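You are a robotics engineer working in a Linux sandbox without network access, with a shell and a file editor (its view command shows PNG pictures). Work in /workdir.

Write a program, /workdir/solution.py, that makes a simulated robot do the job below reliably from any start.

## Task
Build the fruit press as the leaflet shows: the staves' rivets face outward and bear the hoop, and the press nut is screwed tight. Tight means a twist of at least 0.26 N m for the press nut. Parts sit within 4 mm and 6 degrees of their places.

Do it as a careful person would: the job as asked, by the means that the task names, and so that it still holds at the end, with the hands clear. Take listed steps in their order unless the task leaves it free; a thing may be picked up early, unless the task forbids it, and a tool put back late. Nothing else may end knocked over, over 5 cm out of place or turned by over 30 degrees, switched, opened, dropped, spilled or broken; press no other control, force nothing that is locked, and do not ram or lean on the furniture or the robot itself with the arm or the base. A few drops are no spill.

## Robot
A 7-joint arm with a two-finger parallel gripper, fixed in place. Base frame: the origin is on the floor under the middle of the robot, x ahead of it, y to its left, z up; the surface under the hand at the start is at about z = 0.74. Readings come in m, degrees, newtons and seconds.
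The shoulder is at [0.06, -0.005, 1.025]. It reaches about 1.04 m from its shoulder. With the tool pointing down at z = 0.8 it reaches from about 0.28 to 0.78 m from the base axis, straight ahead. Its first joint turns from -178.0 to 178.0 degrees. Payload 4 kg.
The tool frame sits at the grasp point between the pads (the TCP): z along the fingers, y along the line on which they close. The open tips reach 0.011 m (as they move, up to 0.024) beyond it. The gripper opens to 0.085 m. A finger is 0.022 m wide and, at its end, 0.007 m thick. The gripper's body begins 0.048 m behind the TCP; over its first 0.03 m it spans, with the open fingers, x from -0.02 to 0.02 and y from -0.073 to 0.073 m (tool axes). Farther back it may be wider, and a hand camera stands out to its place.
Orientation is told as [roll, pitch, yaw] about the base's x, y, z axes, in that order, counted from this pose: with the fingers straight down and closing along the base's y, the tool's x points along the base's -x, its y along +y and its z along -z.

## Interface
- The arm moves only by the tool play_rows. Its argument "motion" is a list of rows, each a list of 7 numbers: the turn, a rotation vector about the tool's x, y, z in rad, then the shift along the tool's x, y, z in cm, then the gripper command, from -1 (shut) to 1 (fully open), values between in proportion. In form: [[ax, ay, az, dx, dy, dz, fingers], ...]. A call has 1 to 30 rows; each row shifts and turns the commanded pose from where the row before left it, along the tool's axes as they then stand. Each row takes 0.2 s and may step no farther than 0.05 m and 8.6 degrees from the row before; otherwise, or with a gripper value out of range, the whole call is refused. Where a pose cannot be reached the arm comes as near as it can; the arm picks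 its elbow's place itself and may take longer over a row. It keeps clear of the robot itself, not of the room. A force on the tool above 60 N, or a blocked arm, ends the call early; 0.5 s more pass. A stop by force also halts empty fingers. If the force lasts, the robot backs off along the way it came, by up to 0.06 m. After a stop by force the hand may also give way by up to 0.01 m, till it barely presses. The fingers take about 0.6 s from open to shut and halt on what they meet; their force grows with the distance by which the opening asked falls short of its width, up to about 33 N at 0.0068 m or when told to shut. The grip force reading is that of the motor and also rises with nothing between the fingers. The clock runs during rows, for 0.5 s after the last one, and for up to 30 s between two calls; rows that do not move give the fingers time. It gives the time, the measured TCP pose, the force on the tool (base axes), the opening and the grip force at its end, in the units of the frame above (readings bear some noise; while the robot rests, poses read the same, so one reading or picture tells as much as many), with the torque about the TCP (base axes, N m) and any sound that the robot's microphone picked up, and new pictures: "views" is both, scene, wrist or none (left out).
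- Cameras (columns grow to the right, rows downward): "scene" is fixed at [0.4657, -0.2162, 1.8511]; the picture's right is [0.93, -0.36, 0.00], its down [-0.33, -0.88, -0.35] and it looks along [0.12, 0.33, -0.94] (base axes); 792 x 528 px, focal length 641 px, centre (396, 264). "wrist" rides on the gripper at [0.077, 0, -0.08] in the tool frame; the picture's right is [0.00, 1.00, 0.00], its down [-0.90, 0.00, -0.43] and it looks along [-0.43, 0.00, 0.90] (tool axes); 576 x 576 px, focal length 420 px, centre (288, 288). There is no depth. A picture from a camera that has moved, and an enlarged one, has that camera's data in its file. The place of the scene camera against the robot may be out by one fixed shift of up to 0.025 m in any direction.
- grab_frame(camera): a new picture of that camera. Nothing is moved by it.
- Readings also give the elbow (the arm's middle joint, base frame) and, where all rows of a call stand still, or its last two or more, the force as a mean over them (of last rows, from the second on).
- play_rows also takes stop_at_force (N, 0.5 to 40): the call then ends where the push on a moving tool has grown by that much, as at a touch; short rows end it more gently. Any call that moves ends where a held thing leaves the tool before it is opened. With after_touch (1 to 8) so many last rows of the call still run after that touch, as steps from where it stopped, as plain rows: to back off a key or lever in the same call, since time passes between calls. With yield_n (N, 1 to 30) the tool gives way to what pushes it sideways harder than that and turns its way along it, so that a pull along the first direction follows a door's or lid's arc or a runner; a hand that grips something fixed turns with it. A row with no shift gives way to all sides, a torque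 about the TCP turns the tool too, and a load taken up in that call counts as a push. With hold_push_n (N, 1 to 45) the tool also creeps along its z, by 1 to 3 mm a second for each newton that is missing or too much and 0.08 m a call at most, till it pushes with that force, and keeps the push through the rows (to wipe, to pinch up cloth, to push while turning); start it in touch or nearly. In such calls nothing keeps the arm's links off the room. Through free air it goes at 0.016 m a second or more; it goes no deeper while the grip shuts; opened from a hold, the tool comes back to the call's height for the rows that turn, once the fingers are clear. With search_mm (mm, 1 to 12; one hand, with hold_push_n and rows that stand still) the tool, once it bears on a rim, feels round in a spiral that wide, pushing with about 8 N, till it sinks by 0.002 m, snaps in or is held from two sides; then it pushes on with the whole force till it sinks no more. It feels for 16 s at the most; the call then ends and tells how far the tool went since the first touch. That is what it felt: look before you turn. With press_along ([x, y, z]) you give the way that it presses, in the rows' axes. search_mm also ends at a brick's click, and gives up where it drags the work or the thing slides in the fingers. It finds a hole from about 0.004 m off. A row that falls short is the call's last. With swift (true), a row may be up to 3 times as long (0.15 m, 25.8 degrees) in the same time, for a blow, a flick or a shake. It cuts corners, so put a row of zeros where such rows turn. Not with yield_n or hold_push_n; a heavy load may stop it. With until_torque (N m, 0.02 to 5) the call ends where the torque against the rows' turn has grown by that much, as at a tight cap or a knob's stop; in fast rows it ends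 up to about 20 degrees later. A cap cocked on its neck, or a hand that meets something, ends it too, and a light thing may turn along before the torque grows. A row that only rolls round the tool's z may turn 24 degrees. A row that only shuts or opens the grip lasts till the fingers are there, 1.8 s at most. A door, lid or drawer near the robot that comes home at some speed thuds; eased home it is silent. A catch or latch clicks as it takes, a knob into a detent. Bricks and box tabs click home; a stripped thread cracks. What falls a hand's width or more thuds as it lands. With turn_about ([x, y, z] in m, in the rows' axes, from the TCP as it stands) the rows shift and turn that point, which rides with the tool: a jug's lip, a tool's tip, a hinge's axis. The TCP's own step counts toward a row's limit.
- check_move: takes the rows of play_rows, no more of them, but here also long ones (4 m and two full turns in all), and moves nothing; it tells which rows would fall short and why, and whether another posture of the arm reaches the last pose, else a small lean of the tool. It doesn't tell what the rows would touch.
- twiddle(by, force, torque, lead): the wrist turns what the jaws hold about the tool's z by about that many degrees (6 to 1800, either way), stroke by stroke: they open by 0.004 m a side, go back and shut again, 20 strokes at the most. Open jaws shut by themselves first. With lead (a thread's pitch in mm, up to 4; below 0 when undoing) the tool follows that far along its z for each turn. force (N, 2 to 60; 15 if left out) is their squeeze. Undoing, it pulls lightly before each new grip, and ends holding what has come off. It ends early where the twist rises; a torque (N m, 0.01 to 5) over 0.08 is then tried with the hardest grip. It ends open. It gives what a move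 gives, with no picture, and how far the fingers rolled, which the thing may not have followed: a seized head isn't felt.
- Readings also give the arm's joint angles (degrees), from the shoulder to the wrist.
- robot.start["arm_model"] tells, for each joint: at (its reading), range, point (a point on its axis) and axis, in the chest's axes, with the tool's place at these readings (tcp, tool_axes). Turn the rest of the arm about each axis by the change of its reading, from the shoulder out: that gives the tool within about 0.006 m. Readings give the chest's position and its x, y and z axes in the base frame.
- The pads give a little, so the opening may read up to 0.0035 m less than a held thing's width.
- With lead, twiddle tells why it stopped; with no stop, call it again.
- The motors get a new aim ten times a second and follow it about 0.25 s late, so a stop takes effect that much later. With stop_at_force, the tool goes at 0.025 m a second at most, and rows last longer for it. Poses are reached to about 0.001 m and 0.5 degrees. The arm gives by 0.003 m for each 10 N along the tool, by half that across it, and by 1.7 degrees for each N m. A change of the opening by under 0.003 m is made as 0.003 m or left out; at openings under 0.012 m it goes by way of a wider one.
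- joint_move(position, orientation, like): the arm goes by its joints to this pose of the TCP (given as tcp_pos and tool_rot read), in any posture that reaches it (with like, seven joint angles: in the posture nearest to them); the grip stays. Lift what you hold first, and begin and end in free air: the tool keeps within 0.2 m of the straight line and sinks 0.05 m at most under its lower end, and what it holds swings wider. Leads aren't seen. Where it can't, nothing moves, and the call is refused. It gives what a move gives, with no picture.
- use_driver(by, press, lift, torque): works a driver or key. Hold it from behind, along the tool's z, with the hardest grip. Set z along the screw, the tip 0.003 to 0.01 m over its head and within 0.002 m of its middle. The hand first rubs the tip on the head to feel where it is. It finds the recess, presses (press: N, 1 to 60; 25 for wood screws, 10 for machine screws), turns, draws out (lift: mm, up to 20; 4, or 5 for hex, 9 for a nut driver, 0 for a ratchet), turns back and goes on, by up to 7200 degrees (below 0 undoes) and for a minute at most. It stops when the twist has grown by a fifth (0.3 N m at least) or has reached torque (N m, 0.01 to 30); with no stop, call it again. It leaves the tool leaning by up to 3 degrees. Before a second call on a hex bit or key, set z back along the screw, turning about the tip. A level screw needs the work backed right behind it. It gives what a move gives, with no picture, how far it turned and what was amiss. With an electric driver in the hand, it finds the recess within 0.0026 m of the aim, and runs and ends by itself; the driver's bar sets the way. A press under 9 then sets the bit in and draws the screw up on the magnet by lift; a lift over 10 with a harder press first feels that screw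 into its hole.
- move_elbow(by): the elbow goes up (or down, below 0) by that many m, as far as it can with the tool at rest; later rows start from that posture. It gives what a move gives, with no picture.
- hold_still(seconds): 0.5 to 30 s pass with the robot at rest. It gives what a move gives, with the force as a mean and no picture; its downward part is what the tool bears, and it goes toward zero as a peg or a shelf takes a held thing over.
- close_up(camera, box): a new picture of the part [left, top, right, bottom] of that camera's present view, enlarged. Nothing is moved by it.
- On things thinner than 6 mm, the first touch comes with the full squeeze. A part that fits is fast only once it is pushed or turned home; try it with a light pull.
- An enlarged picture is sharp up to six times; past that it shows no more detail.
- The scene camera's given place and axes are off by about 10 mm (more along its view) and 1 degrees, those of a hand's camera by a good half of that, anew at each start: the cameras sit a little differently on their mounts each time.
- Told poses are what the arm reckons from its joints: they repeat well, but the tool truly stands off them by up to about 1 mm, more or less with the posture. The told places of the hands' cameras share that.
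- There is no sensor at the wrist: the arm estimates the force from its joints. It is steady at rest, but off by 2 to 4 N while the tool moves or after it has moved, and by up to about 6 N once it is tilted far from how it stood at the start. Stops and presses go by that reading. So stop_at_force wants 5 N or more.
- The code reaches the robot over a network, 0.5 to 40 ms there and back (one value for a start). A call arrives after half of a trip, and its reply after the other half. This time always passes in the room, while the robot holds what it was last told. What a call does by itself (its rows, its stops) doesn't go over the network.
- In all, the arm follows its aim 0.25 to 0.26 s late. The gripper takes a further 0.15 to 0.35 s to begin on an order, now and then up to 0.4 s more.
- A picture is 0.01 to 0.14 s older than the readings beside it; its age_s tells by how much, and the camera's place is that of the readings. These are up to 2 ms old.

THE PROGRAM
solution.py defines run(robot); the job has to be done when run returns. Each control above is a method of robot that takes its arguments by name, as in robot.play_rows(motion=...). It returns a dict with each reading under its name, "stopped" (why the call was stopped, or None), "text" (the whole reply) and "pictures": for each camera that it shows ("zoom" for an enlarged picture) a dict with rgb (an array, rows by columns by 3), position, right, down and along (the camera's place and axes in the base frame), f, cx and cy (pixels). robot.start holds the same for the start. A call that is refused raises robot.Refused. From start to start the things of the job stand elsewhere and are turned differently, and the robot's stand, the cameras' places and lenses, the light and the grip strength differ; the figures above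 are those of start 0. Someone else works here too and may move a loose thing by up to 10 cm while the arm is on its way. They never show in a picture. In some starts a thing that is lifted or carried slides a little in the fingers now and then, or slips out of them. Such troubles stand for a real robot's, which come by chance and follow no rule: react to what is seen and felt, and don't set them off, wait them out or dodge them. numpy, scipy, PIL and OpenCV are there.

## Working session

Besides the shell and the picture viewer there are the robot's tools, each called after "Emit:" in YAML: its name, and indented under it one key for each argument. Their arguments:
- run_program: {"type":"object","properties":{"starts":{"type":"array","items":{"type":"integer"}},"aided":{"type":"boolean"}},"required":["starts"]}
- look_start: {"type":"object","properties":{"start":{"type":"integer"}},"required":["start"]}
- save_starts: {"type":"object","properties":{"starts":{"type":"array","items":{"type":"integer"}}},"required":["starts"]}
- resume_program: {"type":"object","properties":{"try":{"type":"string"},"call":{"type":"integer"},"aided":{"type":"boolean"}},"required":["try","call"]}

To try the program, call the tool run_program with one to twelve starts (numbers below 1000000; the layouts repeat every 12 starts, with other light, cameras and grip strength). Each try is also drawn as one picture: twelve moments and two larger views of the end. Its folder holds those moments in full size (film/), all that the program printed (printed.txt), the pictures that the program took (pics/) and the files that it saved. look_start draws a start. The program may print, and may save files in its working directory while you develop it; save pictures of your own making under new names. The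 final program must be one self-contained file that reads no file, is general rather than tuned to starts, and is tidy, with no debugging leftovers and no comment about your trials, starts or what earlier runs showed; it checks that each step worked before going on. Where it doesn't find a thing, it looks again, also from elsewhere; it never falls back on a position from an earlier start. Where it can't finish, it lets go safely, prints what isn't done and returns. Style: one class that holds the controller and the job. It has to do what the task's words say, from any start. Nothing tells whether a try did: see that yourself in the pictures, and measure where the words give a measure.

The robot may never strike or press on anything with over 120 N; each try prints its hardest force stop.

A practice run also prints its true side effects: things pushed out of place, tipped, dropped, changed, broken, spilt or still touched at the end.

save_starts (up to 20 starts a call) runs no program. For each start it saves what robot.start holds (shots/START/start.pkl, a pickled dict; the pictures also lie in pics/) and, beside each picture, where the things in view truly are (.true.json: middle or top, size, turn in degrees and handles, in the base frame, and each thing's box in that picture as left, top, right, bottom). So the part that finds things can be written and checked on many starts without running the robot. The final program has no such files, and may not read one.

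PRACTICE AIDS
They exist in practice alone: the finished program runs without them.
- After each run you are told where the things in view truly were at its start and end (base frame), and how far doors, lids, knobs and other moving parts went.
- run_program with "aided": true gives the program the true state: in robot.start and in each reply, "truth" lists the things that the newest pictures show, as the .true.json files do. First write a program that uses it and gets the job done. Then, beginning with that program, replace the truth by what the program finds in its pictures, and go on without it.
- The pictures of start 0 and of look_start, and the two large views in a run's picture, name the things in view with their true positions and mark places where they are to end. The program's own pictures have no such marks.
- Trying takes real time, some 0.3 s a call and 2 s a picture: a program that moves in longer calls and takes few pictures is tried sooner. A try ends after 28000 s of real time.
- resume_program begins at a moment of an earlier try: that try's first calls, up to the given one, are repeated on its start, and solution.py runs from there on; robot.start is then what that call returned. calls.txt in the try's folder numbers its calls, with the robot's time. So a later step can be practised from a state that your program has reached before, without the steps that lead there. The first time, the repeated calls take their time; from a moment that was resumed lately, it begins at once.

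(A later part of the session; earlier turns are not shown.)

Emit:
run_program:
  starts: [7,2,3,10]
  aided: true

```text
start 7: the program ran to its end; ended at 1548 s after 1009 calls; force stops 0; side effects: none; picture: runs/021_start7/film.png
truly, at the start (base frame, m): press stave middle [0.475, 0.503, 0.758], turned -120.0 degrees; press stave middle [0.288, 0.438, 0.757], turned -53.0 degrees; press stave middle [0.196, 0.679, 0.795], turned 38.0 degrees; press stave middle [0.257, 0.766, 0.795], turned 59.0 degrees; press stave middle [0.325, 0.63, 0.806], turned -23.0 degrees; press stave middle [0.13, 0.509, 0.795], turned 115.0 degrees; press stave middle [0.41, 0.591, 0.768], turned 140.0 degrees; press stave middle [0.483, 0.652, 0.754], turned -57.0 degrees; press stave middle [0.21, 0.468, 0.756], turned 82.0 degrees; press stave middle [0.52, 0.603, 0.752], turned 97.0 degrees; pressing block middle [0.156, 0.57, 0.769], turned -144.0 degrees; pressing block middle [0.44, 0.198, 0.766], turned 41.0 degrees; drain tube middle [0.265, 0.555, 0.793], turned 120.0 degrees; press hoop middle [0.745, 0.257, 0.76], turned -45.0 degrees; pressing plate middle [0.559, 0.144, 0.767], turned 135.0 degrees; thrust disc middle [0.638, 0.017, 0.757], turned -67.0 degrees
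truly, at the end (base frame, m): press stave middle [0.466, 0.397, 0.842], turned -117.0 degrees; press stave middle [0.569, 0.414, 0.842], turned 135.0 degrees; press stave middle [0.513, 0.304, 0.842], turned -9.0 degrees; press stave middle [0.581, 0.338, 0.842], turned 63.0 degrees; press stave middle [0.494, 0.426, 0.842], turned -153.0 degrees; press stave middle [0.459, 0.357, 0.842], turned -81.0 degrees; press stave middle [0.587, 0.378, 0.842], turned 99.0 degrees; press stave middle [0.478, 0.322, 0.842], turned -45.0 degrees; press stave middle [0.553, 0.31, 0.842], turned 27.0 degrees; press stave middle [0.534, 0.432, 0.842], turned 171.0 degrees; pressing block middle [0.5, 0.346, 0.902], turned -47.0 degrees; pressing block middle [0.548, 0.389, 0.902], turned 132.0 degrees; press hoop middle [0.524, 0.368, 0.88], turned 135.0 degrees; pressing plate middle [0.524, 0.367, 0.888], turned 133.0 degrees; thrust disc middle [0.524, 0.368, 0.926], turned 92.0 degrees; brass washer middle [0.525, 0.367, 0.933], turned -171.0 degrees
Setback: the stave is not where it was
Setback: the stave is not where it was
Setback: the stave has slid too far in the fingers
due None tight True

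start 2: the program ran to its end; ended at 1911 s after 1243 calls; force stops 0; side effects: none; picture: runs/021_start2/film.png
truly, at the start (base frame, m): press stave middle [0.429, 0.363, 0.755], turned 92.0 degrees; press stave middle [0.462, 0.482, 0.795], turned -25.0 degrees; press stave middle [0.48, 0.427, 0.757], turned 89.0 degrees; press stave middle [0.774, 0.19, 0.761], turned -134.0 degrees; press stave middle [0.392, 0.452, 0.755], turned 178.0 degrees; press stave middle [0.756, 0.154, 0.754], turned -45.0 degrees; press stave middle [0.74, 0.397, 0.752], turned 147.0 degrees; press stave middle [0.458, 0.323, 0.757], turned -97.0 degrees; press stave middle [0.549, 0.186, 0.757], turned -172.0 degrees; press stave middle [0.801, 0.321, 0.746], turned 88.0 degrees; pressing block middle [0.471, 0.259, 0.769], turned -167.0 degrees; pressing block middle [0.378, 0.053, 0.751], turned -135.0 degrees; drain tube middle [0.633, 0.435, 0.793], turned 64.0 degrees; press hoop middle [0.651, -0.228, 0.76], turned -77.0 degrees; pressing plate middle [0.455, -0.205, 0.767], turned -146.0 degrees; thrust disc middle [0.479, -0.472, 0.746], turned -100.0 degrees
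truly, at the end (base frame, m): press stave middle [0.515, 0.04, 0.842], turned -90.0 degrees; press stave middle [0.56, 0.102, 0.842], turned -162.0 degrees; press stave middle [0.528, 0.003, 0.842], turned -54.0 degrees; press stave middle [0.6, 0.102, 0.842], turned 162.0 degrees; press stave middle [0.645, 0.04, 0.842], turned 90.0 degrees; press stave middle [0.56, -0.021, 0.842], turned -18.0 degrees; press stave middle [0.6, -0.021, 0.842], turned 18.0 degrees; press stave middle [0.633, 0.078, 0.842], turned 126.0 degrees; press stave middle [0.528, 0.078, 0.842], turned -126.0 degrees; press stave middle [0.632, 0.002, 0.842], turned 54.0 degrees; pressing block middle [0.549, 0.042, 0.902], turned -93.0 degrees; pressing block middle [0.612, 0.039, 0.902], turned 86.0 degrees; press hoop middle [0.58, 0.04, 0.88], turned -90.0 degrees; pressing plate middle [0.58, 0.04, 0.888], turned -93.0 degrees; thrust disc middle [0.58, 0.041, 0.926], turned 167.0 degrees; brass washer middle [0.58, 0.041, 0.933], turned -127.0 degrees
Setback: the stave is not where it was
Setback: the stave has slid too far in the fingers
Setback: the stave is not where it was
Setback: the plate has slipped out of the fingers
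due press nut tight True

start 3: the program ran to its end; ended at 2951 s after 2041 calls; force stops 0; side effects: none; picture: runs/021_start3/film.png
truly, at the start (base frame, m): press stave middle [0.323, 0.366, 0.757], turned -156.0 degrees; press stave middle [0.198, 0.66, 0.795], turned -126.0 degrees; press stave middle [0.319, 0.448, 0.757], turned -121.0 degrees; press stave middle [0.51, 0.521, 0.757], turned -126.0 degrees; press stave middle [0.123, 0.52, 0.754], turned -4.0 degrees; press stave middle [0.199, 0.426, 0.757], turned -151.0 degrees; press stave middle [0.44, 0.44, 0.757], turned -136.0 degrees; press stave middle [0.565, 0.526, 0.795], turned 128.0 degrees; press stave middle [0.256, 0.688, 0.795], turned -140.0 degrees; press stave middle [0.273, 0.609, 0.756], turned 67.0 degrees; pressing block middle [0.407, 0.68, 0.758], turned -26.0 degrees; pressing block middle [0.279, 0.322, 0.769], turned 127.0 degrees; drain tube middle [0.422, 0.583, 0.793], turned 166.0 degrees; press hoop middle [0.745, 0.186, 0.76], turned -45.0 degrees; pressing plate middle [0.601, 0.106, 0.767], turned -45.0 degrees; thrust disc middle [0.858, 0.049, 0.757], turned 174.0 degrees
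truly, at the end (base frame, m): press stave middle [0.553, 0.239, 0.842], turned 27.0 degrees; press stave middle [0.57, 0.342, 0.842], turned 135.0 degrees; press stave middle [0.513, 0.233, 0.842], turned -9.0 degrees; press stave middle [0.478, 0.251, 0.842], turned -45.0 degrees; press stave middle [0.534, 0.361, 0.842], turned 172.0 degrees; press stave middle [0.46, 0.287, 0.842], turned -81.0 degrees; press stave middle [0.588, 0.307, 0.842], turned 99.0 degrees; press stave middle [0.581, 0.267, 0.842], turned 63.0 degrees; press stave middle [0.495, 0.355, 0.842], turned -153.0 degrees; press stave middle [0.466, 0.326, 0.842], turned -117.0 degrees; pressing block middle [0.547, 0.319, 0.902], turned -48.0 degrees; pressing block middle [0.5, 0.277, 0.902], turned 132.0 degrees; press hoop middle [0.524, 0.296, 0.88], turned 135.0 degrees; pressing plate middle [0.523, 0.297, 0.888], turned -48.0 degrees; thrust disc middle [0.523, 0.297, 0.926], turned 155.0 degrees; brass washer middle [0.523, 0.297, 0.933], turned -131.0 degrees
Setback: the stave does not go in
Setback: the stave does not go in
Setback: the stave has slid too far in the fingers
Setback: the stave has slid too far in the fingers
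Setback: the stave has slid too far in the fingers
Setback: the stave has slid too far in the fingers
Setback: the stave has slid too far in the fingers
Setback: the stave has slid too far in the fingers
Setback: the stave has slid too far in the fingers
Setback: the stave has slid too far in the fingers
Setback: the stave has slid too far in the fingers
Setback: the stave has slid too far in the fingers
Setback: the stave has slid too far in the fingers
Setback: the stave has slid too far in the fingers
Setback: the stave is not where it was
Setback: the block has slid too far in the fingers
due None tight True

start 10: the program ran to its end; ended at 815 s after 554 calls; force stops 0; side effects: none; picture: runs/021_start10/film.png
truly, at the start (base frame, m): press stave middle [0.672, 0.039, 0.757], turned -11.0 degrees; press stave middle [0.727, 0.098, 0.768], turned 62.0 degrees; press stave middle [0.455, 0.051, 0.795], turned 118.0 degrees; press stave middle [0.538, 0.116, 0.757], turned 75.0 degrees; press stave middle [0.59, 0.028, 0.757], turned 54.0 degrees; press stave middle [0.495, 0.051, 0.757], turned 12.0 degrees; press stave middle [0.703, 0.362, 0.795], turned -111.0 degrees; press stave middle [0.542, 0.345, 0.795], turned -54.0 degrees; press stave middle [0.776, 0.123, 0.757], turned -175.0 degrees; press stave middle [0.82, 0.097, 0.795], turned -105.0 degrees; pressing block middle [0.498, 0.195, 0.769], turned -137.0 degrees; pressing block middle [0.662, 0.336, 0.765], turned 100.0 degrees; drain tube middle [0.588, 0.278, 0.793], turned -60.0 degrees; press hoop middle [0.696, -0.38, 0.76], turned 89.0 degrees; pressing plate middle [0.55, -0.3, 0.767], turned -90.0 degrees; thrust disc middle [0.456, -0.442, 0.755],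 turned 135.0 degrees
truly, at the end (base frame, m): press stave middle [0.638, 0.275, 0.806], turned 90.0 degrees; press stave middle [0.565, -0.11, 0.842], turned -90.0 degrees; press stave middle [0.65, -0.171, 0.842], turned 18.0 degrees; press stave middle [0.694, -0.11, 0.842], turned 90.0 degrees; press stave middle [0.682, -0.148, 0.842], turned 54.0 degrees; press stave middle [0.61, -0.172, 0.842], turned -18.0 degrees; press stave middle [0.578, -0.072, 0.842], turned -126.0 degrees; press stave middle [0.65, -0.049, 0.842], turned 162.0 degrees; press stave middle [0.776, 0.123, 0.757], turned -175.0 degrees; press stave middle [0.578, -0.148, 0.842], turned -54.0 degrees; pressing block middle [0.498, 0.195, 0.769], turned -137.0 degrees; pressing block middle [0.662, 0.336, 0.765], turned 99.0 degrees; drain tube middle [0.63, -0.11, 0.829], turned 71.0 degrees; press hoop middle [0.696, -0.38, 0.76], turned 89.0 degrees; pressing plate middle [0.55, -0.3, 0.767], turned -90.0 degrees; thrust disc middle [0.456, -0.442, 0.754], turned 135.0 degrees
 out of reach
Setback: a pose is out of reach
Setback: a pose is out of reach
Setback: a pose is out of reach
Setback: a pose is out of reach
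Setback: a pose is out of reach
Setback: a pose is out of reach
Setback: a pose is out of reach
Setback: a pose is out of reach
Setback: a pose is out of reach
Setback: a pose is out of reach
Setback: a pose is out of reach
Setback: a pose is out of reach
Setback: a pose is out of reach
Setback: a pose is out of reach
Setback: a pose is out of reach
Setback: a pose is out of reach
Setback: a pose is out of reach
Setback: a pose is out of reach
Setback: a pose is out of reach
Setback: a pose is out of reach
Setback: a pose is out of reach
Setback: a pose is out of reach
Setback: a pose is out of reach
Setback: a pose is out of reach
Setback: a pose is out of reach
Setback: a pose is out of reach
Setback: a pose is out of reach
Setback: a pose is out of reach
Setback: a pose is out of reach
Setback: a pose is out of reach
Setback: a pose is out of reach
Setback: a pose is out of reach
Setback: a pose is out of reach
Setback: a pose is out of reach
Setback: a pose is out of reach
Setback: a pose is out of reach
Setback: a pose is out of reach
Setback: a pose is out of reach
Setback: a pose is out of reach
Setback: a pose is out of reach
Setback: a pose is out of reach
Setback: a pose is out of reach
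Setback: a pose is out of reach
Setback: a pose is out of reach
Setback: a pose is out of reach
Setback: a pose is out of reach
Setback: a pose is out of reach
Setback: a pose is out of reach
Setback: a pose is out of reach
Setback: a pose is out of reach
Setback: a pose is out of reach
Setback: a pose is out of reach
Setback: a pose is out of reach
Setback: a pose is out of reach
Setback: a pose is out of reach
Setback: a pose is out of reach
Setback: a pose is out of reach
Setback: a pose is out of reach
Setback: a pose is out of reach
Setback: a pose is out of reach
Setback: a pose is out of reach
Setback: a pose is out of reach
Setback: a pose is out of reach
Setback: a pose is out of reach
Setback: a pose is out of reach
Setback: a pose is out of reach
Setback: a pose is out of reach
Setback: a pose is out of reach
Setback: a pose is out of reach
Setback: a pose is out of reach
Setback: a pose is out of reach
Setback: a pose is out of reach
Setback: a pose is out of reach
Setback: a pose is out of reach
Setback: a pose is out of reach
Setback: a pose is out of reach
Setback: a pose is out of reach
due stave tight False
```

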